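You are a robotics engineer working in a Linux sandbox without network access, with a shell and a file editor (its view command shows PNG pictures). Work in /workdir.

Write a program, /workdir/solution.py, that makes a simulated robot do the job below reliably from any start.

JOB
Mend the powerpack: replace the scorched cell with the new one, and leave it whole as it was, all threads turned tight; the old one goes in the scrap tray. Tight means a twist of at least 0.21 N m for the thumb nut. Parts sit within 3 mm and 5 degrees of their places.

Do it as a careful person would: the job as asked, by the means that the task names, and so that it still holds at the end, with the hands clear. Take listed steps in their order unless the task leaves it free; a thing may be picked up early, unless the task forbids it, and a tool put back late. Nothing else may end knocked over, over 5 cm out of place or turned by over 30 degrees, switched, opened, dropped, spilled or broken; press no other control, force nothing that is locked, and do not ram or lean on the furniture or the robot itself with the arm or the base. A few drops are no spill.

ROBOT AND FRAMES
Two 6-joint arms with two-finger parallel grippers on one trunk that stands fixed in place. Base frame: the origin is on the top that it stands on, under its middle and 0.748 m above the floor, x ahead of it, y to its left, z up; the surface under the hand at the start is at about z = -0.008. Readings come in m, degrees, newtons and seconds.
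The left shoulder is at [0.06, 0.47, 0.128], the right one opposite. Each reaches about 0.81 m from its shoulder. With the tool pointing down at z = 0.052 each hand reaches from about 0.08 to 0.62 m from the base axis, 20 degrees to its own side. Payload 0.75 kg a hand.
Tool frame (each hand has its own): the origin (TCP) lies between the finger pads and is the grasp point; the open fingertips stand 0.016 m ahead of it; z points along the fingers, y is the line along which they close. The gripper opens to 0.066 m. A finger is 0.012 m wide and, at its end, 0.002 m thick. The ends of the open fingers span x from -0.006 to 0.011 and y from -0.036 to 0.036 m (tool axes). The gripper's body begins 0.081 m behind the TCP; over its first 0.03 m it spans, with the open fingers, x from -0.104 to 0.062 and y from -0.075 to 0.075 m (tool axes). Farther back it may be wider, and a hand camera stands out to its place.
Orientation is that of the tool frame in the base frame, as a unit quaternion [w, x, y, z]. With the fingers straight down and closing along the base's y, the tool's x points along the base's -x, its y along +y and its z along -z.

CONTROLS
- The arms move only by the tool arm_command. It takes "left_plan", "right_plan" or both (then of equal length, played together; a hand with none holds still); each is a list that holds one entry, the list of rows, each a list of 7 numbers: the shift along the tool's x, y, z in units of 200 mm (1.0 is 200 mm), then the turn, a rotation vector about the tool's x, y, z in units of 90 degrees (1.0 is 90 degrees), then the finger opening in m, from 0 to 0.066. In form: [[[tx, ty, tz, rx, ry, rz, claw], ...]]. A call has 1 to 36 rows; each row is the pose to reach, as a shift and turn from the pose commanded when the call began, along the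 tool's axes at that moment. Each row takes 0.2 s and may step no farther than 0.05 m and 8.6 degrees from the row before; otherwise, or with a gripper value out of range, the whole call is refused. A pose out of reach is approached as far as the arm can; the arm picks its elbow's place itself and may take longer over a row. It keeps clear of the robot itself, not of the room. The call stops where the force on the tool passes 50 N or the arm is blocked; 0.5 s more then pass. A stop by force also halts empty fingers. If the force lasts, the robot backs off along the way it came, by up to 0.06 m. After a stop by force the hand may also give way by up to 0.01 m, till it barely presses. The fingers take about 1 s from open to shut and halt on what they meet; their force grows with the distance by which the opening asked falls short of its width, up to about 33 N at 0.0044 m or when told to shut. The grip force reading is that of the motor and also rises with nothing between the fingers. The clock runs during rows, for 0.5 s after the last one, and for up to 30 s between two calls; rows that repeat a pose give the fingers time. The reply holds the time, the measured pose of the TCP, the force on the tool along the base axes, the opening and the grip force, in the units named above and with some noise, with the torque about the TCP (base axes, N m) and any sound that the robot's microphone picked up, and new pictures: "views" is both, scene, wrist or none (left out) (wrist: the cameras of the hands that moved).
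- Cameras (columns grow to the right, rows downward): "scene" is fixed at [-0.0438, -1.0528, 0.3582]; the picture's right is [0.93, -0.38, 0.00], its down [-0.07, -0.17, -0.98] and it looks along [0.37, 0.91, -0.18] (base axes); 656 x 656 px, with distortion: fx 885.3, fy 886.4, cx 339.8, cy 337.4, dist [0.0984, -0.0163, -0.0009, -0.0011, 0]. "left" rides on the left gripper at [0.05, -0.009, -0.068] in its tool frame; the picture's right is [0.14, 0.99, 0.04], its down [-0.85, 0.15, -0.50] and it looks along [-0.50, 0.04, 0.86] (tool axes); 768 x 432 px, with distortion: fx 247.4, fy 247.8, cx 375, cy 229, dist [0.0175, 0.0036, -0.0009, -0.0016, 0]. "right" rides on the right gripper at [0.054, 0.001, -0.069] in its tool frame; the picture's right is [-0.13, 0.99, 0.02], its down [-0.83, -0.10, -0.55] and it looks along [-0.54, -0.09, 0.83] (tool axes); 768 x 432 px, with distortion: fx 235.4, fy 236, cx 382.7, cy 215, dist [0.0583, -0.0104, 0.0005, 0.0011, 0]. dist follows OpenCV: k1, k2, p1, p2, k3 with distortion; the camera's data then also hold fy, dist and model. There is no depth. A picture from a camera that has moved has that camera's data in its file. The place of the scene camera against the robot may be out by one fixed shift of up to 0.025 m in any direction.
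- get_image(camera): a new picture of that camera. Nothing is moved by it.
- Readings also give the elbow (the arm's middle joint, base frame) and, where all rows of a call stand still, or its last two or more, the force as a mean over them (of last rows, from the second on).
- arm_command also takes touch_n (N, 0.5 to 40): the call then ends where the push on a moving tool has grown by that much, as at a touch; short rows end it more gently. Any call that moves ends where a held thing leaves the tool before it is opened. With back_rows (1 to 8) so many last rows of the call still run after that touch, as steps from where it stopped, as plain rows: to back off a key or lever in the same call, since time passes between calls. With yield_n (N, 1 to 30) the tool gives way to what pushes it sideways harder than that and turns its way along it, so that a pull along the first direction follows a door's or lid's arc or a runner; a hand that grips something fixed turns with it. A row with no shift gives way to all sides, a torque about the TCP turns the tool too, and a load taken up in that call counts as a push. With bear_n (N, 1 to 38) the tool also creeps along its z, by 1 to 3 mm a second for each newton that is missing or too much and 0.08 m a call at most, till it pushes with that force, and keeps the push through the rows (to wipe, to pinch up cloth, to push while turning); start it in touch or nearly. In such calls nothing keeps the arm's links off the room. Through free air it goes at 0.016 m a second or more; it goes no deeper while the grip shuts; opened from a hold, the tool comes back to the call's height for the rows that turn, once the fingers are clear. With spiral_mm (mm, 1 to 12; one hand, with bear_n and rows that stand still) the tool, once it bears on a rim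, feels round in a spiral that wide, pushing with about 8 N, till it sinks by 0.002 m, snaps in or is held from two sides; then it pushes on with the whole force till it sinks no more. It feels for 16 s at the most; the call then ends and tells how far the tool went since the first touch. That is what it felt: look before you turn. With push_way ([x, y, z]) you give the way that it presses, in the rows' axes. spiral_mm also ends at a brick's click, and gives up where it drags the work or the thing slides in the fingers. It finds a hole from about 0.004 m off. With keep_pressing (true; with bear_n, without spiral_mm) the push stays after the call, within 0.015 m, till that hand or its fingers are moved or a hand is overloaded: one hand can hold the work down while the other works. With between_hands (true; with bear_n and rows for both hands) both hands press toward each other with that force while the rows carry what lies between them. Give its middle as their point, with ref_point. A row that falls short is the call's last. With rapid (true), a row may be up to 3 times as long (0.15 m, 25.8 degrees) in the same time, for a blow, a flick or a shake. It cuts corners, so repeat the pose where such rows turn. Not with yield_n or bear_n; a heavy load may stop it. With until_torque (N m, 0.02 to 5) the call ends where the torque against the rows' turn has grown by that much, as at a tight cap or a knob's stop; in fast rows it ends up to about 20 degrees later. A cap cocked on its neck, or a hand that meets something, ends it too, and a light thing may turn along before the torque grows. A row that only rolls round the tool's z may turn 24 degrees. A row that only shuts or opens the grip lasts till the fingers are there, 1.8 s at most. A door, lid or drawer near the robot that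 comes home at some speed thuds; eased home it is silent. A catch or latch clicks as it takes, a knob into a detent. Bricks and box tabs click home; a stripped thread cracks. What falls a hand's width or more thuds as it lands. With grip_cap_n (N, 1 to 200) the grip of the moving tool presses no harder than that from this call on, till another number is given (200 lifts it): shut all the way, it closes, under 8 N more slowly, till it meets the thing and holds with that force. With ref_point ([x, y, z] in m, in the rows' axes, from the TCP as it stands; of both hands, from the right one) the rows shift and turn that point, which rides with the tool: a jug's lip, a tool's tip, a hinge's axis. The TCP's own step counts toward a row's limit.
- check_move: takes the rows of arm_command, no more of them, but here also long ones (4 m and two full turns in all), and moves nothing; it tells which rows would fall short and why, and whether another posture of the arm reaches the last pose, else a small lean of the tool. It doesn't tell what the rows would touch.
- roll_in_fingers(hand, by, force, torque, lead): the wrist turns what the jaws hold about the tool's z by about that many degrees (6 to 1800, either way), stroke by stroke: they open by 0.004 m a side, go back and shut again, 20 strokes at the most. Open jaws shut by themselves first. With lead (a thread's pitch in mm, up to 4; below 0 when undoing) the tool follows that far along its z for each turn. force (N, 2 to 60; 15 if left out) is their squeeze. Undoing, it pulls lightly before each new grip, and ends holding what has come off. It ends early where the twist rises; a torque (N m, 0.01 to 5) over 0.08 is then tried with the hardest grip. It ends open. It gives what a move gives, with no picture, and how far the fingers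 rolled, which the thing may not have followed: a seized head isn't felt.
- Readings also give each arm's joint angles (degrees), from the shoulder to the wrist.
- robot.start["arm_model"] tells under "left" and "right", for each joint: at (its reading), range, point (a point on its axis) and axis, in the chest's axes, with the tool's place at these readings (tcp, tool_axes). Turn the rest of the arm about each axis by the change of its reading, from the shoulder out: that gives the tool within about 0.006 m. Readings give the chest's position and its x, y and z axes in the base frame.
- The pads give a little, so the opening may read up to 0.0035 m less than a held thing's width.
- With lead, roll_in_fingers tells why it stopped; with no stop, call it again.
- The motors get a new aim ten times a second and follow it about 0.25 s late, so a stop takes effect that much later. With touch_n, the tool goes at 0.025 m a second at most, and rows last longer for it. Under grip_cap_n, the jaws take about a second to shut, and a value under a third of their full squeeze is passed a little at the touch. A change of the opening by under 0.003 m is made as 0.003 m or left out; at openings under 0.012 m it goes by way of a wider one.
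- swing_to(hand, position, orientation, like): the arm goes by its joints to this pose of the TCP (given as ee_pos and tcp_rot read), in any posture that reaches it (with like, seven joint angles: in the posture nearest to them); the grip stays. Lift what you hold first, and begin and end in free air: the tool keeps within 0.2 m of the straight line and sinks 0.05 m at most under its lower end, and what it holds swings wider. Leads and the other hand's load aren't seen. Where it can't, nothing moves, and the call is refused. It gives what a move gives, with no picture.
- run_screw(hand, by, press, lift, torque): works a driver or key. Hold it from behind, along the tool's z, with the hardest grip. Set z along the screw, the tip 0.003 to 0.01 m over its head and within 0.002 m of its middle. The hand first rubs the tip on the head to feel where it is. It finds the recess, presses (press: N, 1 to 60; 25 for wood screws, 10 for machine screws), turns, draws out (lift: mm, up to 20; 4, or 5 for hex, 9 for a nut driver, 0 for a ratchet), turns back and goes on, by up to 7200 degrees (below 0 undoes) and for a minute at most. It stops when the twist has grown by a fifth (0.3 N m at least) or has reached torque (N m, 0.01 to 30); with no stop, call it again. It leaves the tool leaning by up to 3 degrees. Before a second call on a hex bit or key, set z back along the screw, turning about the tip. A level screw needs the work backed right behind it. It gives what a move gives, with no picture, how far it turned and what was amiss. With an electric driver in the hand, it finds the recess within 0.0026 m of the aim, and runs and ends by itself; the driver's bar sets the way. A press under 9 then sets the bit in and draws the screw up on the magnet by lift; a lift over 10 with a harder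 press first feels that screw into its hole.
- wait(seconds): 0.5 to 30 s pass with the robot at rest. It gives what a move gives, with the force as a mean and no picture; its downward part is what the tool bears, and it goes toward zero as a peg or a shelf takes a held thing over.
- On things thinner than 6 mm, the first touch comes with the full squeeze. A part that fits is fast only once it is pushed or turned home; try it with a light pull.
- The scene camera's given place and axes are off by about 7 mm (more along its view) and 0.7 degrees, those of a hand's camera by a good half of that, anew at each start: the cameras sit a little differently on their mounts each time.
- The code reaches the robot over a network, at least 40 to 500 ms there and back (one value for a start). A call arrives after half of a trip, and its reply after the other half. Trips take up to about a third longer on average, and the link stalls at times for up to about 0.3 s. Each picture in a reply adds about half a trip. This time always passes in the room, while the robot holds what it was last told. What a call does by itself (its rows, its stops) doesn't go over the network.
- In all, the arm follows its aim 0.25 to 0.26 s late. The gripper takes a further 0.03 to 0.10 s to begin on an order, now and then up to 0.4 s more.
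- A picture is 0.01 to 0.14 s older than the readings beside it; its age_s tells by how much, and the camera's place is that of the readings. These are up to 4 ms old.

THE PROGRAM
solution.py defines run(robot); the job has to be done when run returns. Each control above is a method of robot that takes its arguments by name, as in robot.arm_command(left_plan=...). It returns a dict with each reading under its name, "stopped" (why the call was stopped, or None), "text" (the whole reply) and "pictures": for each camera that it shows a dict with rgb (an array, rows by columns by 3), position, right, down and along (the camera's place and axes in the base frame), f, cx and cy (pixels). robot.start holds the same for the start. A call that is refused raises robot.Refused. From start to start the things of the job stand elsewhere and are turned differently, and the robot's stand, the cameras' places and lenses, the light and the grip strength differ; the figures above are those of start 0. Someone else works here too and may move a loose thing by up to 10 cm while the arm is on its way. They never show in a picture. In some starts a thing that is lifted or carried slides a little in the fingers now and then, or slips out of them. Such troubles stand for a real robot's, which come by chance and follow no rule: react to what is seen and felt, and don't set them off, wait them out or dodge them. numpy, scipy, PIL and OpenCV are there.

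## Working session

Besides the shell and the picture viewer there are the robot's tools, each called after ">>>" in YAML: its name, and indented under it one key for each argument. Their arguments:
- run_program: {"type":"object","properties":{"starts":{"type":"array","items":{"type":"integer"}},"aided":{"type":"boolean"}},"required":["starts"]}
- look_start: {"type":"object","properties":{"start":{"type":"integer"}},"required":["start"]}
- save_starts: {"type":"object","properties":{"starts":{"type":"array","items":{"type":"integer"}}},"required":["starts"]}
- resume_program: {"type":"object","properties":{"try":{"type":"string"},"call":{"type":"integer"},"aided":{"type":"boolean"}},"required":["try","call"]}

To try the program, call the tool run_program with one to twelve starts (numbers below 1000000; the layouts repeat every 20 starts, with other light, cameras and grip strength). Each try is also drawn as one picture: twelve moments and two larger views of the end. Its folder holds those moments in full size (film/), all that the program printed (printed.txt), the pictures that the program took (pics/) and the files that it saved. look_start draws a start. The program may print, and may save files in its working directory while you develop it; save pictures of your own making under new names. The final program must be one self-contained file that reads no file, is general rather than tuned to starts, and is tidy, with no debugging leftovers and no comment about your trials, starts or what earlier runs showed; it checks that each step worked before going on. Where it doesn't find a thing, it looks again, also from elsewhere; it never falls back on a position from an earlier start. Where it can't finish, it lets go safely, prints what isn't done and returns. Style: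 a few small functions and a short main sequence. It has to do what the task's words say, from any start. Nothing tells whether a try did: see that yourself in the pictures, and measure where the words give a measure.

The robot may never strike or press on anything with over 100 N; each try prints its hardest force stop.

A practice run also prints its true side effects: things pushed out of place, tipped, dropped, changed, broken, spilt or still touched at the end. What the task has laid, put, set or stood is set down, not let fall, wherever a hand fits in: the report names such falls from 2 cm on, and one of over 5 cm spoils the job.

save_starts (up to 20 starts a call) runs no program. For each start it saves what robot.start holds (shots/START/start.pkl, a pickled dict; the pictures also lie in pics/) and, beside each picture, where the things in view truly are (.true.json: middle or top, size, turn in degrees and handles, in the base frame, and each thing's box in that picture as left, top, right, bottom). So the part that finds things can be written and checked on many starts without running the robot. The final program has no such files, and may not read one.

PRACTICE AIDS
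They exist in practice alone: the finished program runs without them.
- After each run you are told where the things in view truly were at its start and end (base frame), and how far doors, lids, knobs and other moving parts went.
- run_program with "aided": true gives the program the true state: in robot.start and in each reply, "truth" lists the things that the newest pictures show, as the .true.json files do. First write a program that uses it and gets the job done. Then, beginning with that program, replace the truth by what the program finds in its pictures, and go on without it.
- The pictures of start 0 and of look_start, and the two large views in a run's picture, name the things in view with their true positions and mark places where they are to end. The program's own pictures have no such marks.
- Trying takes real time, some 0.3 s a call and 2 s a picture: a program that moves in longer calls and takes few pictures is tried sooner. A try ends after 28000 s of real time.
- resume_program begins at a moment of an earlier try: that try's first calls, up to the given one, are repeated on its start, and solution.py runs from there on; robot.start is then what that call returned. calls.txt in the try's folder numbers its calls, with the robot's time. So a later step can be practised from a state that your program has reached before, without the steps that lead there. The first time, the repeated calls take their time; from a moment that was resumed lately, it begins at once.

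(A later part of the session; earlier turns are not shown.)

View /tmp/a.png

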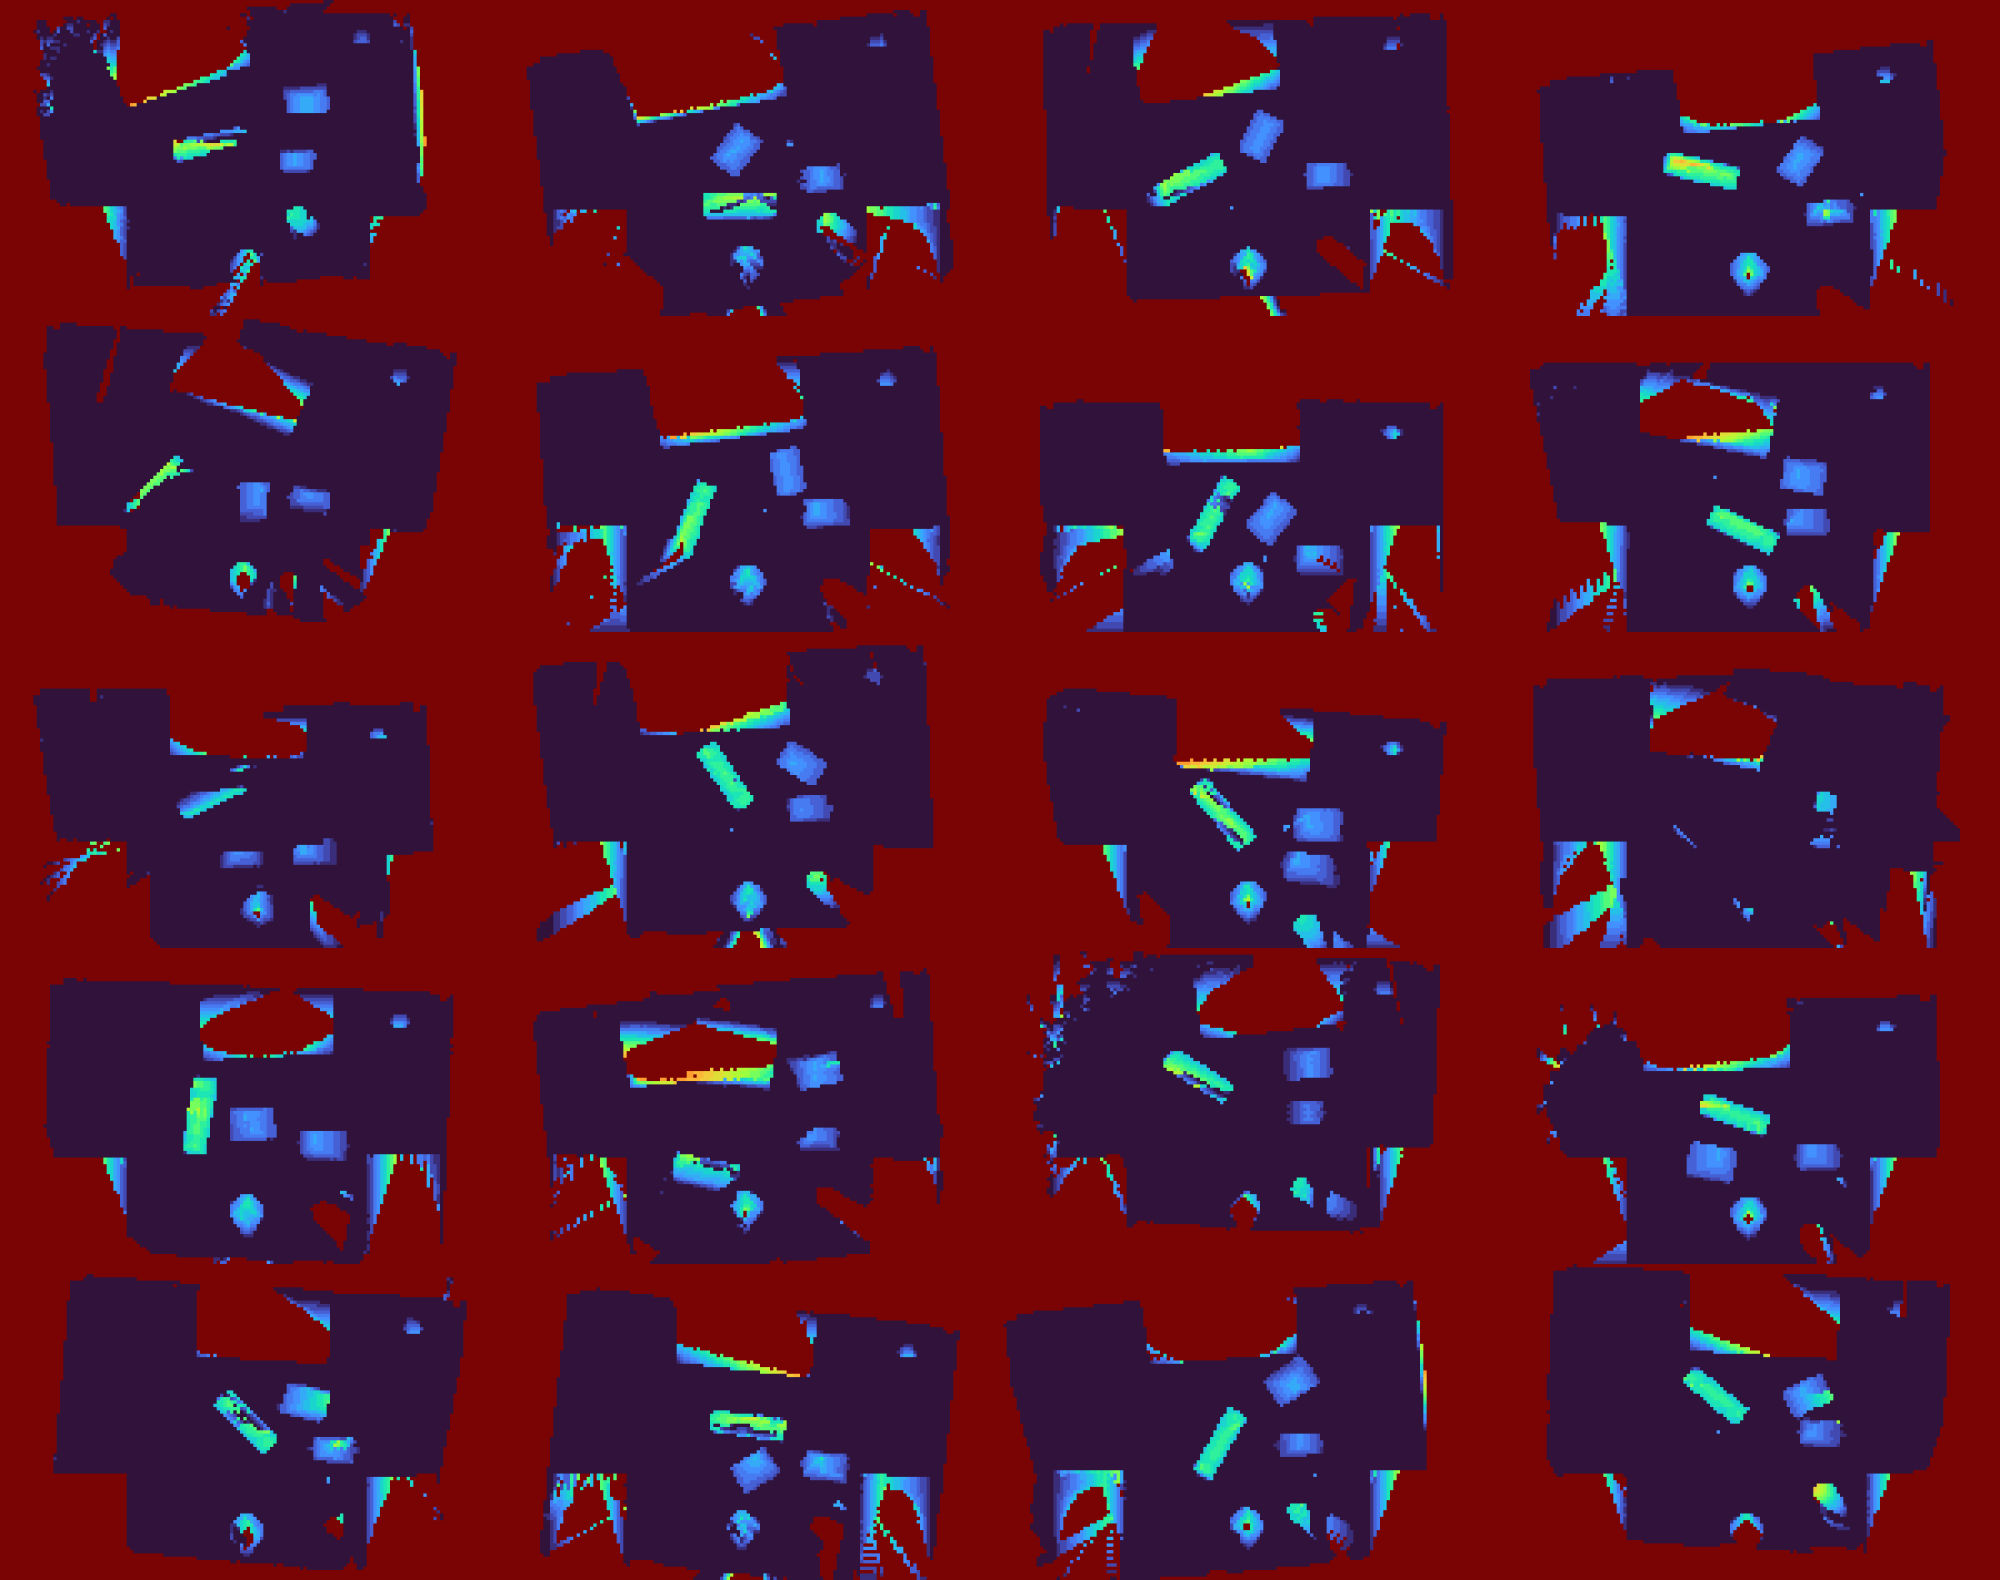

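```bash
cd /workdir && ls . src dev runs | head -120 && cat dev/build.sh && cat src/10_geometry.py src/20_shapes.py
```

```text
.:
dev
pics
runs
shots
solution.py
src
start0

dev:
__pycache__
a1.py
a2.py
a3.py
a4.py
a5.py
a6.py
a7.py
a8.py
arm0.py
build.sh
calls.py
common.py
exp15.py
exp18.py
exp20.py
fit2.py
log.sh
mend.py
ortho.py
rec.py
shapefit.py
show.py
sv.py
t1.py
t2.py
t3.py
t4.py
vis0.py

runs:
002_start0
003_start0
003_start1
003_start7
004_start0
004_start1
005_start0
005_start1
006_start0
006_start1
007_start0
007_start1
008_start0
009_start0
010_start0
011_start0
012_start0
013_start0
014_start0
015_start0
016_start0
017_start0
018_start0
019_start0
020_start0
021_start0
022_start0
023_start0
024_start20
024_start21
024_start22
024_start23
024_start24
024_start25
024_start26
024_start27
024_start28
024_start29
025_start26
025_start30
025_start31
025_start32
025_start33
025_start34
025_start35
025_start36
025_start37
025_start38
025_start39

src:
10_geometry.py
20_shapes.py
30_vision.py
40_arm.py
45_calib.py
cd /workdir && cat src/*.py > dev/mend.py
"""Mend the powerpack: strip it down, swap the scorched cell and build it up again.

Things are found by fitting edge models to the hand cameras' pictures. Each arm
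is first calibrated on the pack, as its readings are some degrees off.
Poses are 4x4 matrices in metres; shapes are given in millimetres.
"""
from copy import copy
from functools import cached_property
from itertools import product

import cv2
import numpy as np
from numpy.linalg import inv, norm
from scipy.optimize import least_squares
from scipy.spatial import ConvexHull
from scipy.spatial.transform import Rotation

MM = 0.001
DEG = np.pi / 180
OPEN = 0.066


class Trouble(Exception):
    """A step did not work out."""


# ---------------------------------------------------------------- geometry

def pose(place=(0, 0, 0), turn=(0, 0, 0)):
    T = np.eye(4)
    T[:3, :3] = cv2.Rodrigues(np.array(turn, float))[0]
    T[:3, 3] = place
    return T


def flat(x=0.0, y=0.0, z=0.0, yaw=0.0):
    return pose((x, y, z), (0, 0, yaw))


def down(place, yaw=0.0, lean=0.0):
    """A hand that points down, its camera facing along yaw, leaning that way."""
    return flat(*place, yaw) @ pose(turn=(0, np.pi - lean, 0))


def twist(T):
    return np.r_[T[:3, 3], Rotation.from_matrix(T[:3, :3]).as_rotvec()]


def carry(T, points):
    return np.asarray(points) @ T[:3, :3].T + T[:3, 3]


def lattice(*axes):
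    return np.stack(np.meshgrid(*axes, indexing="ij"), -1).reshape(-1, len(axes))


def unit(v):
    return v / np.maximum(norm(v, axis=-1, keepdims=True), 1e-12)


def wrap(angle, period=2 * np.pi):
    return (angle + period / 2) % period - period / 2


def yaw_of(T):
    return np.arctan2(T[1, 0], T[0, 0])


def tilt_of(T):
    return np.arccos(np.clip(T[2, 2], -1, 1))


def level(T, z=None):
    return flat(T[0, 3], T[1, 3], T[2, 3] if z is None else z, yaw_of(T))


def between(A, B, share):
    step = twist(inv(A) @ B) * share
    return A @ pose(step[:3], step[3:])


# ---------------------------------------------------------------- shapes

def ring(radius, x=0.0, y=0.0, corners=24):
    a = (np.arange(corners) + 0.5) * 2 * np.pi / corners
    return np.c_[x + radius * np.cos(a), y + radius * np.sin(a)]


def rect(length, width, x=0.0, y=0.0):
    return np.array([(1, 1), (-1, 1), (-1, -1), (1, -1)]) * (length / 2, width / 2) + (x, y)


def prism(outline, foot, top, creases=False):
    """A convex solid: its planes, and its edges (ends, both faces' normals, crease flag)."""
    n = len(outline)
    low, high = (np.c_[outline, np.full(n, z)] * MM for z in (foot, top))
    up = np.tile((0, 0, 1.0), (n, 1))
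    side = unit(np.cross(np.roll(low, -1, 0) - low, up))
    planes = np.r_[np.c_[side, (side * low).sum(1)], [(0, 0, 1, top * MM), (0, 0, -1, -foot * MM)]]
    flag = np.full(n, creases)
    return planes, np.r_[np.c_[high, np.roll(high, -1, 0), up, side, flag],
                         np.c_[low, np.roll(low, -1, 0), -up, side, flag],
                         np.c_[low, high, side, np.roll(side, 1, 0), flag & (n <= 8)]]


def mark(outline, z, facing=1.0):
    """An outline on a face, such as the rim of a hole."""
    points = np.c_[outline, np.full(len(outline), z)] * MM
    normal = np.tile((0, 0, facing), (len(outline), 1))
    return None, np.c_[points, np.roll(points, -1, 0), normal, normal, np.ones(len(outline))]


def hull(points):
    planes = np.unique(ConvexHull(np.array(points) * MM).equations.round(7), axis=0)
    return planes * (1, 1, 1, -1), np.zeros((0, 13))


def fingers(gap):
    """The fingers' bulk, with the outline of their tips as the hand's camera sees it."""
    bulk = ([(11, -1, 15.5), (-1, -1, 15.5), (11.5, 2.5, 15.5), (-1, 2.5, 15.5), (20, 20, -25),
             (20, 2.5, -25), (-32, 7, -75), (-32, 45, -75), (20, 45, -75), (20, 7, -75)],
            [(20, 6, -22), (20, 22, -22), (27, 42, -36), (27, 8, -36), (30, 48, -75), (30, 7, -75),
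             (-8, 48, -75), (-8, 10, -22)])
    lines = (((8.9, 0, 14.3), (-1.1, 0, 14.3)), ((-1.1, 0, 14.3), (-14.6, 3.6, -25)),
             ((8.9, 1.1, 14.3), (13.5, 10.7, -8)))
    both = [lambda p, side=side: (np.array(p) + (0, gap / 2 / MM, 0)) * (1, side, 1) for side in (1, -1)]
    edges = [np.r_[put(line).ravel() * MM, 1, 0, 0, 1, 0, 0, 1] for put in both for line in lines]
    return [hull(put(points)) for put in both for points in bulk], [(None, np.array(edges))]


def holes(z):
    return [mark(ring(3.6, x), z) for x in STUDS]


def moved(pieces, x=0.0, z=0.0):
    shift = np.array([x, 0, z]) * MM
    return [(None if planes is None else np.c_[planes[:, :3], planes[:, 3] + planes[:, :3] @ shift],
             edges + np.r_[shift, shift, np.zeros(7)]) for planes, edges in pieces]


ENDS = (1, -1)
STUDS = (88.0, -88.0)
STUD_TOP = 129.5
SEATS = (np.arange(6) - 2.5) * 25
SHAPES = {
    "base": [prism(rect(219.5, 71.6), 0, 9.8)] + [prism(ring(2.75, x), 10, 128.5) for x in STUDS]
            + [prism(ring(11.8, x), 10, 27.5) for x in SEATS],
    "bar": [prism(rect(196, 36), 0, 8, True), mark(rect(140.5, 8.4), 8)] + holes(8),
    "pad": [prism(rect(196, 36), 0, 10, True)] + holes(10),
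    "board": [prism(rect(195.7, 39.9), 0, 3)] + [prism(ring(7, x), 3, 13, True) for x in STUDS] + holes(13)
             + [prism(rect(15.8, 29.8, 55 * e), 3, 12.2, True) for e in ENDS]
             + [prism(rect(13.8, 21.8, 20 * e), 3, 10.2) for e in ENDS],
    "hood": [prism(rect(211.8, 55.8), 0, 99, True)] + holes(99),
    "handle": [prism(rect(85, 23.5), 24.4, 33.4)] + [prism(rect(11.2, 23.3, 48.1 * e), 0, 33.7) for e in ENDS]
              + [prism(rect(50.1, 23.9, 78.8 * e), 0, 7.6) for e in ENDS] + holes(8),
    "nut": [prism(ring(14.6, corners=8), 0, 16.5, True), mark(ring(3.1), 16.5), mark(ring(3.1), 0, -1)],
    "cell": [prism(ring(9), 0, 63.7, True)],
    "tray": [prism(rect(135, 96), 0, 29)],
}
SHAPES["old cell"] = SHAPES["cell"]
ON_PACK = dict(SHAPES, nut=[prism(ring(14.1), 0.5, 17), mark(ring(3), 17)])


class Body:
    """A rigid thing: convex solids and edges, a pose, a size factor and its home (x, z) on the pack."""

    def __init__(self, kind, T=np.eye(4), size=1.0, pieces=None, home=None):
        self.kind, self.T, self.size, self.home = kind, T, size, home
        self.shape(pieces or SHAPES[kind])

    def shape(self, pieces):
        self.pieces = pieces
        self.solids = [planes for planes, _ in pieces if planes is not None]
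        self.edges = np.vstack([edges for _, edges in pieces])

    def filling(self, counts=(7, 2, 3), margin=-6 * MM):
        """A lattice that fills its bounding box, in its own frame."""
        corners = self.edges[:, :3]
        return lattice(*map(np.linspace, corners.min(0) - margin, corners.max(0) + margin, counts))

    def patches(self):
        """Kinds of colour, each with the points that show it."""
        return [(self.kind, self.filling())]

    def local(self, points):
        return carry(inv(self.T), points) / self.size

    def world(self, points):
        return carry(self.T, np.asarray(points) * self.size)

    def hides(self, eye, points):
        """Which of the points lie behind this body as seen from the eye."""
        eye = self.local(eye)
        rays = self.local(points) - eye
        hidden = np.zeros(len(points), bool)
        for planes in self.solids:
            slope = rays @ planes[:, :3].T + 1e-15
            meets = (planes[:, 3] - 0.3 * MM - planes[:, :3] @ eye) / slope
            hidden |= np.where(slope < 0, meets, 0).max(1) < np.where(slope > 0, meets, 1).min(1)
        return hidden

    def outline(self, eye, spacing):
        """Points and directions, in its own frame, along the edges that face the eye."""
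        eye, edges = self.local(eye), self.edges
        sight = eye - edges[:, :3]
        one, two = (sight * edges[:, 6:9]).sum(1) > 0, (sight * edges[:, 9:12]).sum(1) > 0
        edges = edges[np.where(edges[:, 12] > 0, one | two, one ^ two)]
        lengths = norm(unit(edges[:, :3] - eye) - unit(edges[:, 3:6] - eye), axis=1)
        starts = np.r_[0, np.cumsum(lengths)]
        along = np.arange(spacing / 2, starts[-1], spacing)
        k = np.searchsorted(starts, along) - 1
        spans = edges[k, 3:6] - edges[k, :3]
        return edges[k, :3] + spans * ((along - starts[k]) / lengths[k])[:, None], unit(spans)


class Pack(Body):
    """The base together with the parts that sit on it at present."""

    def __init__(self):
        super().__init__("pack", pieces=SHAPES["base"])
        self.cells = [Body("cell", home=(x, 10)) for x in SEATS]
        self.layers = [Body(kind, home=(0, z))
                       for kind, z in (("bar", 75), ("pad", 83), ("board", 93), ("hood", 10), ("handle", 109))]
        self.nuts = [Body("nut", home=(x, 117)) for x in STUDS]
        self.stack(self.cells + self.layers + self.nuts)

    def stack(self, parts):
        self.parts = parts
        self.shape(SHAPES["base"] + [piece for part in parts for piece in moved(ON_PACK[part.kind], *part.home)])

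    def patches(self):
        covers = [k for k, part in enumerate(self.parts) if part in self.layers[:4]]
        return [(part.kind, part.filling() + np.insert(part.home, 1, 0) * MM) for part in self.parts[covers[-1]:]] \
            if covers else [("base", Body("base", pieces=SHAPES["base"][:1]).filling())]

    def seat(self, part):
        x, z = np.array(part.home) * MM * self.size
        return self.T @ flat(x, 0, z)
```

```bash
cd /workdir && cat src/30_vision.py
```

```text
# ---------------------------------------------------------------- vision

STANDING = np.array([20 * MM, 20 * MM, 3 * MM, 0.5 * DEG, 0.5 * DEG, 20 * DEG])
ANYHOW = np.array([20 * MM] * 3 + [6 * DEG] * 3)

COLOURS = {  # hue and its spread in degrees, least saturation, range of brightness against the table
    "hood": (18, 25, 0.35, 0.2, 9), "tray": (0, 30, 0.35, 0.3, 9),
    "bar": (355, 25, 0.3, 0.3, 9), "pad": (52, 25, 0.3, 0.3, 9), "board": (222, 30, 0.4, 0.3, 9),
    "cell": (155, 35, 0.25, 0.15, 1.2), "old cell": (0, 180, 0, 0, 0.6), "handle": (0, 180, 0, 0, 0.6),
    "base": (0, 180, 0, 0, 0.7), "nut": (0, 180, 0, 0.9, 9),
}


class View:
    """One picture with its camera's pose and the bodies that block its sight."""

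    def __init__(self, picture, T, blinds=()):
        self.picture, self.T, self.blinds, self.masks = picture, T, list(blinds), {}
        self.rgb = cv2.GaussianBlur(picture["rgb"].astype(np.float32), (0, 0), 0.7)
        self.dist = np.array(picture.get("dist", np.zeros(5)), float)
        self.focal = np.array([picture["f"], picture.get("fy", picture["f"])])
        self.centre = np.array([picture["cx"], picture["cy"]])

    @property
    def eye(self):
        return self.T[:3, 3]

    def project(self, points):
        seen = (points - self.eye) @ self.T[:3, :3]
        depth = np.maximum(seen[..., 2], 1e-4)
        x, y = seen[..., 0] / depth, seen[..., 1] / depth
        k1, k2, p1, p2, _ = self.dist
        r = np.minimum(x * x + y * y, 3.5)
        grow = 1 + k1 * r + k2 * r * r + 2 * np.clip(p1 * y + p2 * x, -0.1, 0.1)
        return np.stack([x * grow + p2 * r, y * grow + p1 * r], -1) * self.focal + self.centre

    def read(self, image, points):
        return sample(image, self.project(points)[None])[0]

    def shows(self, points, bodies=()):
        pixels = self.project(points)
        shown = ((pixels > 4) & (pixels < np.array(self.rgb.shape[1::-1]) - 5)).all(-1)
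        for body in self.blinds + list(bodies):
            shown[shown] = ~body.hides(self.eye, points[shown])
        return shown

    def edges_near(self, points, ways, reach):
        """For each model point: the normal, and the places and strengths of edges along it."""
        pixels = self.project(points)
        tangent = unit(self.project(points + 1e-4 * ways) - pixels)
        normal = tangent[:, ::-1] * (1, -1)
        steps = np.arange(-reach - 2, reach + 3.0)
        grid = pixels[:, None] + steps[:, None] * normal[:, None]
        profile = np.log(sum(sample(self.rgb, grid + k * tangent[:, None]) for k in (-1.5, 0, 1.5)) / 3 + 30)
        slope = norm(profile[:, 2:] - profile[:, :-2], axis=2)
        a, b, c = slope[:, :-2], slope[:, 1:-1], slope[:, 2:]
        peak = (b > a) & (b >= c)
        offsets = steps[2:-2] + np.where(peak, (a - c) / np.minimum(a - 2 * b + c, -1e-6) / 2, 0)
        return normal, (pixels * normal).sum(1)[:, None] + offsets, peak * np.clip((b - 0.04) / 0.2, 0, 1)

    def fit(self, body, others=(), slack=STANDING, reaches=(9, 5, 3, 2)):
        """Draw the body's edges onto the picture's; returns the share of them that found support."""
        first, prior, weight = body.T, np.diag(slack ** -2.0), np.zeros(1)
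        for reach in reaches:
            points, ways = body.outline(self.eye, 3 / self.focal[0])
            shown = self.shows(body.world(points), [body, *others])
            if shown.sum() < 10:
                return 0.0
            points, ways = points[shown], ways[shown]
            normal, places, strengths = self.edges_near(body.world(points), ways @ body.T[:3, :3].T, reach)
            rows = np.arange(len(points))
            for spread in reach * np.array([0.6, 0.5, 0.4, 0.35]):
                nudged = body.world(points) + 1e-5 * np.r_[np.zeros((1, 3)), body.T[:3, :3].T][:, None]
                across = (self.project(nudged) * normal).sum(-1)
                slopes = (across[1:] - across[0]).T / 1e-5
                jacobian = np.c_[slopes, np.cross(points * body.size, slopes)] / (2 * spread)
                misses = (places - across[0][:, None]) / spread
                weights = strengths * np.exp(-misses ** 2 / 2)
                best = weights.argmax(1)
                miss, weight = misses[rows, best] / 2, weights[rows, best]
                step = np.linalg.solve(jacobian.T @ (jacobian * weight[:, None]) + prior,
                                       jacobian.T @ (weight * miss) - prior @ twist(inv(first) @ body.T))
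                body.T = body.T @ pose(step[:3], step[3:])
        return weight.sum() / (len(weight) + 4)

    @cached_property
    def table(self):
        """The colour of the table top, which is bluish."""
        ground = lattice(np.arange(0.1, 0.44, 0.01), np.arange(-0.55, 0.55, 0.01), [0])
        colours = np.r_[self.read(self.rgb, ground)[self.shows(ground)], [(120, 140, 160)]]
        return np.median(colours[colours[:, 2] > colours[:, 0] + 8], axis=0)

    @cached_property
    def bare(self):
        """The mask of the bare table top."""
        tint = np.log((cv2.GaussianBlur(self.rgb, (0, 0), 0.8) + 5) / (self.table + 5))
        alike = (tint.std(2) < 0.045) & (tint.mean(2) > -0.8)
        return cv2.morphologyEx(alike.astype(np.float32), cv2.MORPH_OPEN, np.ones((5, 5)))

    def coloured(self, kind):
        if kind not in self.masks:
            hue, spread, saturation, darkest, brightest = COLOURS[kind]
            hsv = cv2.cvtColor(self.rgb, cv2.COLOR_RGB2HSV)
            brightness = np.cbrt(((self.rgb + 5) / (self.table + 5)).prod(2))
            mask = ((np.abs(wrap(hsv[..., 0] - hue, 360)) <= spread) & (hsv[..., 1] >= saturation)
                    & (brightness > darkest) & (brightness < brightest))
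            self.masks[kind] = np.pad((mask * (1 - self.bare))[1:-1, 1:-1], 1)
        return self.masks[kind]

    def colour_share(self, body, others=()):
        """How much of the body shows its colours; a body that is mostly hidden gets little."""
        shares = []
        for kind, points in body.patches():
            shown = self.shows(body.world(points), others)
            hits = self.read(self.coloured(kind), body.world(points))
            shares.append(hits[shown].sum() / max(shown.sum(), len(shown) / 2))
        return np.mean(shares)

    def match(self, body, guesses, others=(), slack=STANDING):
        """Fit from each guess and move the body to the best outcome. Returns its score, 0 if none will do."""
        outcomes = [(0.0, body.T)]
        for guess in guesses:
            body.T = guess
            edges = self.fit(body, others, slack)
            if edges > (0.55 if body.kind == "pack" else 0.35):
                colours = self.colour_share(body, others)
                outcomes.append((edges * colours ** 0.3 * (colours > 0.25), body.T))
        score, body.T = max(outcomes, key=lambda outcome: outcome[0])
        return score

    def probes(self, body):
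        """Groups of the body's points, each with the mask on which it should lie."""
        groups = [(self.coloured(kind), points) for kind, points in body.patches()]
        groups += [(1 - self.bare, body.filling()),
                   ((1 - groups[0][0] + 2 * self.bare) / 3, body.filling((5, 2, 2), 6 * MM))]
        return [(cv2.GaussianBlur(mask, (0, 0), 2) + 0.02, points) for mask, points in groups]

    def search(self, body, rest, near, radius):
        """The likeliest poses near a place: trial poses climb onto the body's colours."""
        probes = [(mask, carry(rest, points * body.size)) for mask, points in self.probes(body)]
        seeds = lattice(*(np.arange(c - radius, c + radius, 0.008) for c in near[:2]), [probes[0][1][:, 2].mean()])
        seeds = seeds[self.shows(seeds) & (self.read(probes[0][0], seeds) > 0.4)]
        if not len(seeds):
            return []
        chance, scores = np.random.default_rng(0), np.zeros(400)
        trials = np.c_[chance.choice(seeds, 400)[:, :2], chance.uniform((-0.015, 0), (0.015, np.pi), (400, 2))]
        for stride in np.geomspace(1, 0.05, 40):
            tried, score = trials + chance.normal(size=trials.shape) * (0.015, 0.015, 0, 0.4) * stride, 1
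            x, y, z, yaw = tried.T[:, :, None]
            for mask, points in probes:
                places = x + 1j * y + points @ (1, 1j, 0) * np.exp(1j * yaw)
                score *= sample(mask, self.project(np.dstack([places.real, places.imag, z + points[:, 2]]))).mean(1)
            trials[score > scores], scores = tried[score > scores], np.maximum(score, scores)
        found = []
        while len(found) < 3 and scores.max() > 0.02:
            best = trials[scores.argmax()]
            found.append(flat(*best) @ rest)
            scores[norm(trials[:, :2] - best[:2], axis=1) < 0.025] = 0
        return [guess for T in found for guess in around(T)]


def sample(image, pixels):
    pixels = np.clip(pixels, -9, 9999).astype(np.float32)
    return cv2.remap(image, pixels[..., 0], pixels[..., 1], cv2.INTER_LINEAR, borderMode=cv2.BORDER_REPLICATE)


def camera_pose(picture):
    axes = np.array([picture["right"], picture["down"], picture["along"]], float).T
    return pose(picture["position"], Rotation.from_matrix(axes).as_rotvec())


def around(T, spread=4 * MM):
    """The pose and four neighbours of it, as first guesses."""
    return [T] + [T @ flat(x * spread, y * spread) for x, y in product(ENDS, ENDS)]
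```

```bash
cd /workdir && cat src/40_arm.py src/45_calib.py
```

```text
# ---------------------------------------------------------------- arms

JOINTS = [0, 1, 3, 4, 5, 6]
SHAKE = np.array([0.7, 0.0, -1.2, 1.2, 1.5, 1.4]) * DEG


class Arm:
    """One arm: its kinematics, its calibration and its motions, in true poses."""

    def __init__(self, robot, side, start):
        self.robot, self.side = robot, side
        model, chest = start["arm_model"][side], np.array(start["chest position"])
        self.zero = np.radians(model["at"])[JOINTS]
        self.limits = np.radians(model["range"])[JOINTS]
        self.points = np.array(model["point"])[JOINTS] + chest
        self.axes = unit(np.array(model["axis"])[JOINTS])
        self.tool = pose(model["tcp"] + chest, Rotation.from_matrix(np.array(model["tool_axes"]).T).as_rotvec())
        self.points[5], self.axes[5] = self.tool[:3, 3], self.tool[:3, 2] * np.sign(self.axes[5] @ self.tool[:3, 2])
        self.shoulder = self.points[1]
        self.inward = -np.sign(self.shoulder[1])
        self.errors, self.sightings = np.zeros(15), []
        self.mount = inv(self.read_pose(start)) @ camera_pose(start["pictures"][side])
        self.claw, self.load, self.grip = OPEN, None, None
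        self.note(start)
        self.aim = self.q

    def forward(self, q):
        """The tool's pose as the motors read it, and its Jacobian."""
        T, axes, points = np.eye(4), [], []
        for axis, point, angle in zip(self.axes, self.points, q - self.zero):
            axes.append(T[:3, :3] @ axis)
            points.append(carry(T, point))
            hinge = pose(turn=axis * angle)
            hinge[:3, 3] = point - hinge[:3, :3] @ point
            T = T @ hinge
        T = T @ self.tool
        return T, np.c_[np.cross(axes, T[:3, 3] - points), axes].T

    def true(self, q):
        return pose(self.errors[6:9]) @ self.forward(q + self.errors[:6])[0]

    def camera(self, q):
        return self.true(q) @ pose(self.errors[9:12], self.errors[12:15]) @ self.mount

    def bearing(self, place):
        return np.arctan2(place[1] - self.shoulder[1], place[0] - self.shoulder[0])

    def out(self, turn, radius, z):
        """The place at that radius from the shoulder, turned from ahead toward the other arm."""
        return np.r_[self.shoulder[:2] + radius * np.array([np.cos(turn), self.inward * np.sin(turn)]), z]

    def joints(self, T, margin=2 * DEG):
        """The joint readings that put the hand truly at T, or None."""
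        goal, bearing = pose(-self.errors[6:9]) @ T, self.bearing(T[:3, 3])
        roll = wrap(bearing - np.arctan2(-T[0, 1], T[1, 1]))
        q = np.array([self.inward * bearing, 0.3, 1.2, 0, 1.5, self.inward * roll])
        for _ in range(16):
            now, jacobian = self.forward(q)
            miss = gap_between(now, goal)
            if np.abs(miss).max() < 1e-5:
                q -= self.errors[:6]
                return q if (np.abs(q - self.limits.mean(1)) < np.ptp(self.limits, axis=1) / 2 - margin).all() else None
            step = np.linalg.solve(jacobian.T @ jacobian + 1e-7 * np.eye(6), jacobian.T @ miss)
            q += step * min(1, 0.6 / np.abs(step).max())
        return None

    def solve(self, T):
        q = self.joints(T)
        if q is None:
            raise Trouble(f"the {self.side} hand cannot reach {T[:3, 3].round(3)}")
        return q

    def read_pose(self, reply):
        w, x, y, z = reply[self.side + "_tcp_rot"]
        return pose(reply[self.side + "_ee_pos"], Rotation.from_quat([x, y, z, w]).as_rotvec())

    def note(self, reply):
        """Take in the readings; the tool's place sharpens the coarse joint angles."""
        q = np.radians(reply[self.side + "_joint angles"])[JOINTS]
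        now, jacobian = self.forward(q)
        trust = np.repeat([10.0, 1.2], 3)
        self.q = q + np.linalg.lstsq(np.r_[jacobian * trust[:, None], np.eye(6)],
                                     np.r_[gap_between(now, self.read_pose(reply)) * trust, np.zeros(6)], rcond=None)[0]
        self.reply, self.gap = reply, reply[self.side + "_finger_gap"]

    @property
    def hand(self):
        return self.true(self.q)

    def play(self, aims, claws=None, **options):
        """Command the joint aims, one a row; False if the arm was stopped."""
        claws = np.clip(claws or [self.claw] * len(aims), 0, OPEN).tolist()
        self.claw = claws[-1]
        for first in range(0, len(aims), 36):
            batch, origin = aims[first:first + 36], inv(self.forward(self.aim)[0])
            steps = [twist(origin @ self.forward(q)[0]) / np.repeat([0.2, np.pi / 2], 3) for q in batch]
            plan = [[step.tolist() + [claw] for step, claw in zip(steps, claws[first:])]]
            self.note(self.robot.arm_command(**{self.side + "_plan": plan}, **options))
            self.aim = batch[-1]
            if self.reply["stopped"]:
                self.aim = self.q
                return False
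        return True

    def anchor(self, aim):
        """Command a nearby aim in absolute terms, since rows only give steps."""
        T = self.forward(aim)[0]
        x, y, z, w = Rotation.from_matrix(T[:3, :3]).as_quat().tolist()
        self.note(self.robot.swing_to(hand=self.side, position=T[:3, 3].tolist(), orientation=[w, x, y, z]))
        self.aim = aim

    def set_claw(self, opening, **options):
        self.claw = float(np.clip(opening, 0, OPEN))
        self.play([self.aim] * 2, **options)

    def droop(self, q):
        """How far the shoulder trails its aim while it lifts."""
        reach = norm(self.forward(q)[0][:2, 3] - self.shoulder[:2])
        return np.array([0, -5.2 * DEG * reach, 0, 0, 0, 0])

    def poised(self):
        """The aim that leaves every joint in the middle of its friction."""
        return self.q + 0.55 * self.droop(self.q) - np.eye(6)[2] * 0.15 * DEG

    def follow(self, path, pace=0.03, **options):
        """Go along joint waypoints, easing in and out; pace is about the metres a row."""
        path = np.vstack([np.linspace(a, b, 8) for a, b in zip([self.q, *path], path)])
        steps = np.array([self.forward(a)[1] @ (b - a) for a, b in zip(path, path[1:])])
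        marks = np.r_[0, np.cumsum(np.maximum(norm(steps[:, :3], axis=1), 0.32 * norm(steps[:, 3:], axis=1)) + 1e-9)]
        speeds = []
        while sum(speeds) < marks[-1]:
            speeds.insert(len(speeds) // 2, min(pace, 0.003 * (len(speeds) + 1)))
        along = np.cumsum(speeds) / sum(speeds) * marks[-1]
        lead, last, aims = self.aim - self.q, self.q, []
        for q in np.array([np.interp(along, marks, column) for column in path.T]).T:
            wanted = self.droop(q) if q[1] < last[1] else np.zeros(6)
            lead = lead + (wanted - lead) * np.r_[0.5, min(0.6, abs(q[1] - last[1]) / (0.4 * DEG)), [0.5] * 4]
            aims.append(q + lead)
            last = q
        return self.play(aims + aims[-1:], **options)

    def line(self, A, B):
        count = int(norm(A[:3, 3] - B[:3, 3]) / 0.02) + 1
        return [self.solve(between(A, B, k / count)) for k in range(1, count + 1)]

    def slide(self, T, pace=0.015, **options):
        return self.follow(self.line(self.hand, T), pace, **options)

    def look(self):
        picture = self.robot.get_image(camera=self.side)["pictures"][self.side]
        view = View(picture, self.camera(self.q), [Body("fingers", self.hand, pieces=fingers(self.gap)[0])])
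        view.q, view.gap = self.q, self.gap
        return view

    def hover(self, goal, height):
        """The goal's joints with only the shoulder raised."""
        return self.solve(goal) - np.eye(6)[1] * height / norm(goal[:2, 3] - self.shoulder[:2])

    def landing(self, goal, point):
        """The joints at which the shoulder alone brings the hand's point to its goal's height."""
        q = self.q.copy()
        for _ in range(3):
            now = carry(self.true(q), point)
            q[1] += (now[2] - carry(goal, point)[2]) / norm(now[:2] - self.shoulder[:2])
        return q

    def settle(self, goal, point=(0, 0, 0), tolerance=0.5 * MM, tries=6):
        """Shake the sticky joints into place, so that lowering the shoulder alone leads to the goal."""
        target, bias, poised = self.solve(goal), np.zeros(6), self.poised()
        for attempt in range(tries):
            q = self.landing(goal, point)
            now, jacobian = self.true(q), self.forward(q + self.errors[:6])[1]
            jacobian[:3] += np.cross(jacobian[3:].T, now[:3, :3] @ point).T
            miss = gap_between(now @ pose(point), goal @ pose(point))
            if norm(miss[3:5]) > 0.9 * DEG and attempt < tries - 3 or norm(miss[:2]) > 3 * MM:
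                wanted, moving = target, SHAKE != 0
            else:
                wanted = q + np.r_[0, 0, 0, np.linalg.solve(jacobian[[0, 1, 5], 3:], miss[[0, 1, 5]])]
                moving = np.abs(wanted - q) * (0, 0, 0, 0.2, 0.2, 0.1) > tolerance
            if not moving.any():
                return True
            middle = np.where(moving, wanted + bias, self.poised())
            middle[1] = poised[1]
            self.play([middle + moving * SHAKE * (-1) ** k * (1 - k / 9) for k in range(10)])
            bias += moving * 0.3 * (wanted - self.q)
        return False

    def dip(self, goal, point=(0, 0, 0), beyond=0.0):
        """Lower the shoulder alone to the goal's height, and by some more angle to press."""
        start, end = self.poised(), self.poised()
        end[1] = self.landing(goal, point)[1] + beyond - 0.3 * DEG
        count = int(abs(end[1] - start[1]) / (0.4 * DEG)) + 2
        return self.play([*np.linspace(start, end, count), end])


def gap_between(A, B):
    """The shift and turn from A to B in base axes."""
    return np.r_[B[:3, 3] - A[:3, 3], Rotation.from_matrix(B[:3, :3] @ A[:3, :3].T).as_rotvec()]


# ---------------------------------------------------------------- calibration

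DOUBTS = np.r_[np.array([2, 1, 1.5, 3, 3, 3]) * DEG, np.array([3, 3, 3, 1.2, 0.5, 0.5]) * MM, [0.3 * DEG] * 3,
               0.1, 0.1, 0.01, 0.5, 0.05]


def place_camera(arm, view):
    """Place the camera on the hand by the outline of the fingers in its picture."""
    view, outcomes = View(view.picture, arm.mount), []
    for guess in around(np.eye(4), 3 * MM):
        tips = Body("fingers", guess, pieces=fingers(arm.gap)[1])
        outcomes.append((view.fit(tips, slack=np.repeat([2.5 * MM, 0.25 * DEG], 3)), tips.T))
    arm.mount = inv(max(outcomes, key=lambda outcome: outcome[0])[1]) @ arm.mount


def adjust(arm, pack, measure):
    """Choose the arm's errors so that its sightings agree; with measure, the pack's place and size too."""
    first, middle = level(pack.T, 0), flat(z=0.1)
    doubts = DOUBTS[:20 if measure else 15]

    def misses(x):
        arm.errors, found = x[:15], [x / doubts]
        if measure:
            pack.T, pack.size = first @ flat(*x[15:19]), 1 + x[19]
        for q, seen in arm.sightings:
            seen = flat(*seen[:3, 3] * (pack.size - 1)) @ seen @ middle
            noise = np.repeat([0.5 * MM, 0.25 * DEG], 3) * max(norm(seen[:3, 3]) / 0.25, 1) ** 2
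            found.append(twist(inv(pack.T @ middle) @ arm.camera(q) @ seen) / noise)
        return np.concatenate(found)

    return misses(least_squares(misses, 0 * doubts, x_scale=doubts, loss="soft_l1", f_scale=2).x)


def sight(arm, pack, view):
    """Note where the view shows the pack, if it does; returns its score and pose."""
    ghost, view.T = copy(pack), arm.camera(view.q)
    score = (view.match(ghost, around(pack.T, 8 * MM), slack=ANYHOW)
             or view.match(ghost, view.search(ghost, np.eye(4), (0.3, 0.05), 0.35), slack=ANYHOW))
    if score:
        seen = inv(view.T) @ ghost.T
        seen[:3, 3] /= pack.size
        arm.sightings.append((view.q, seen))
    return score, ghost.T
```

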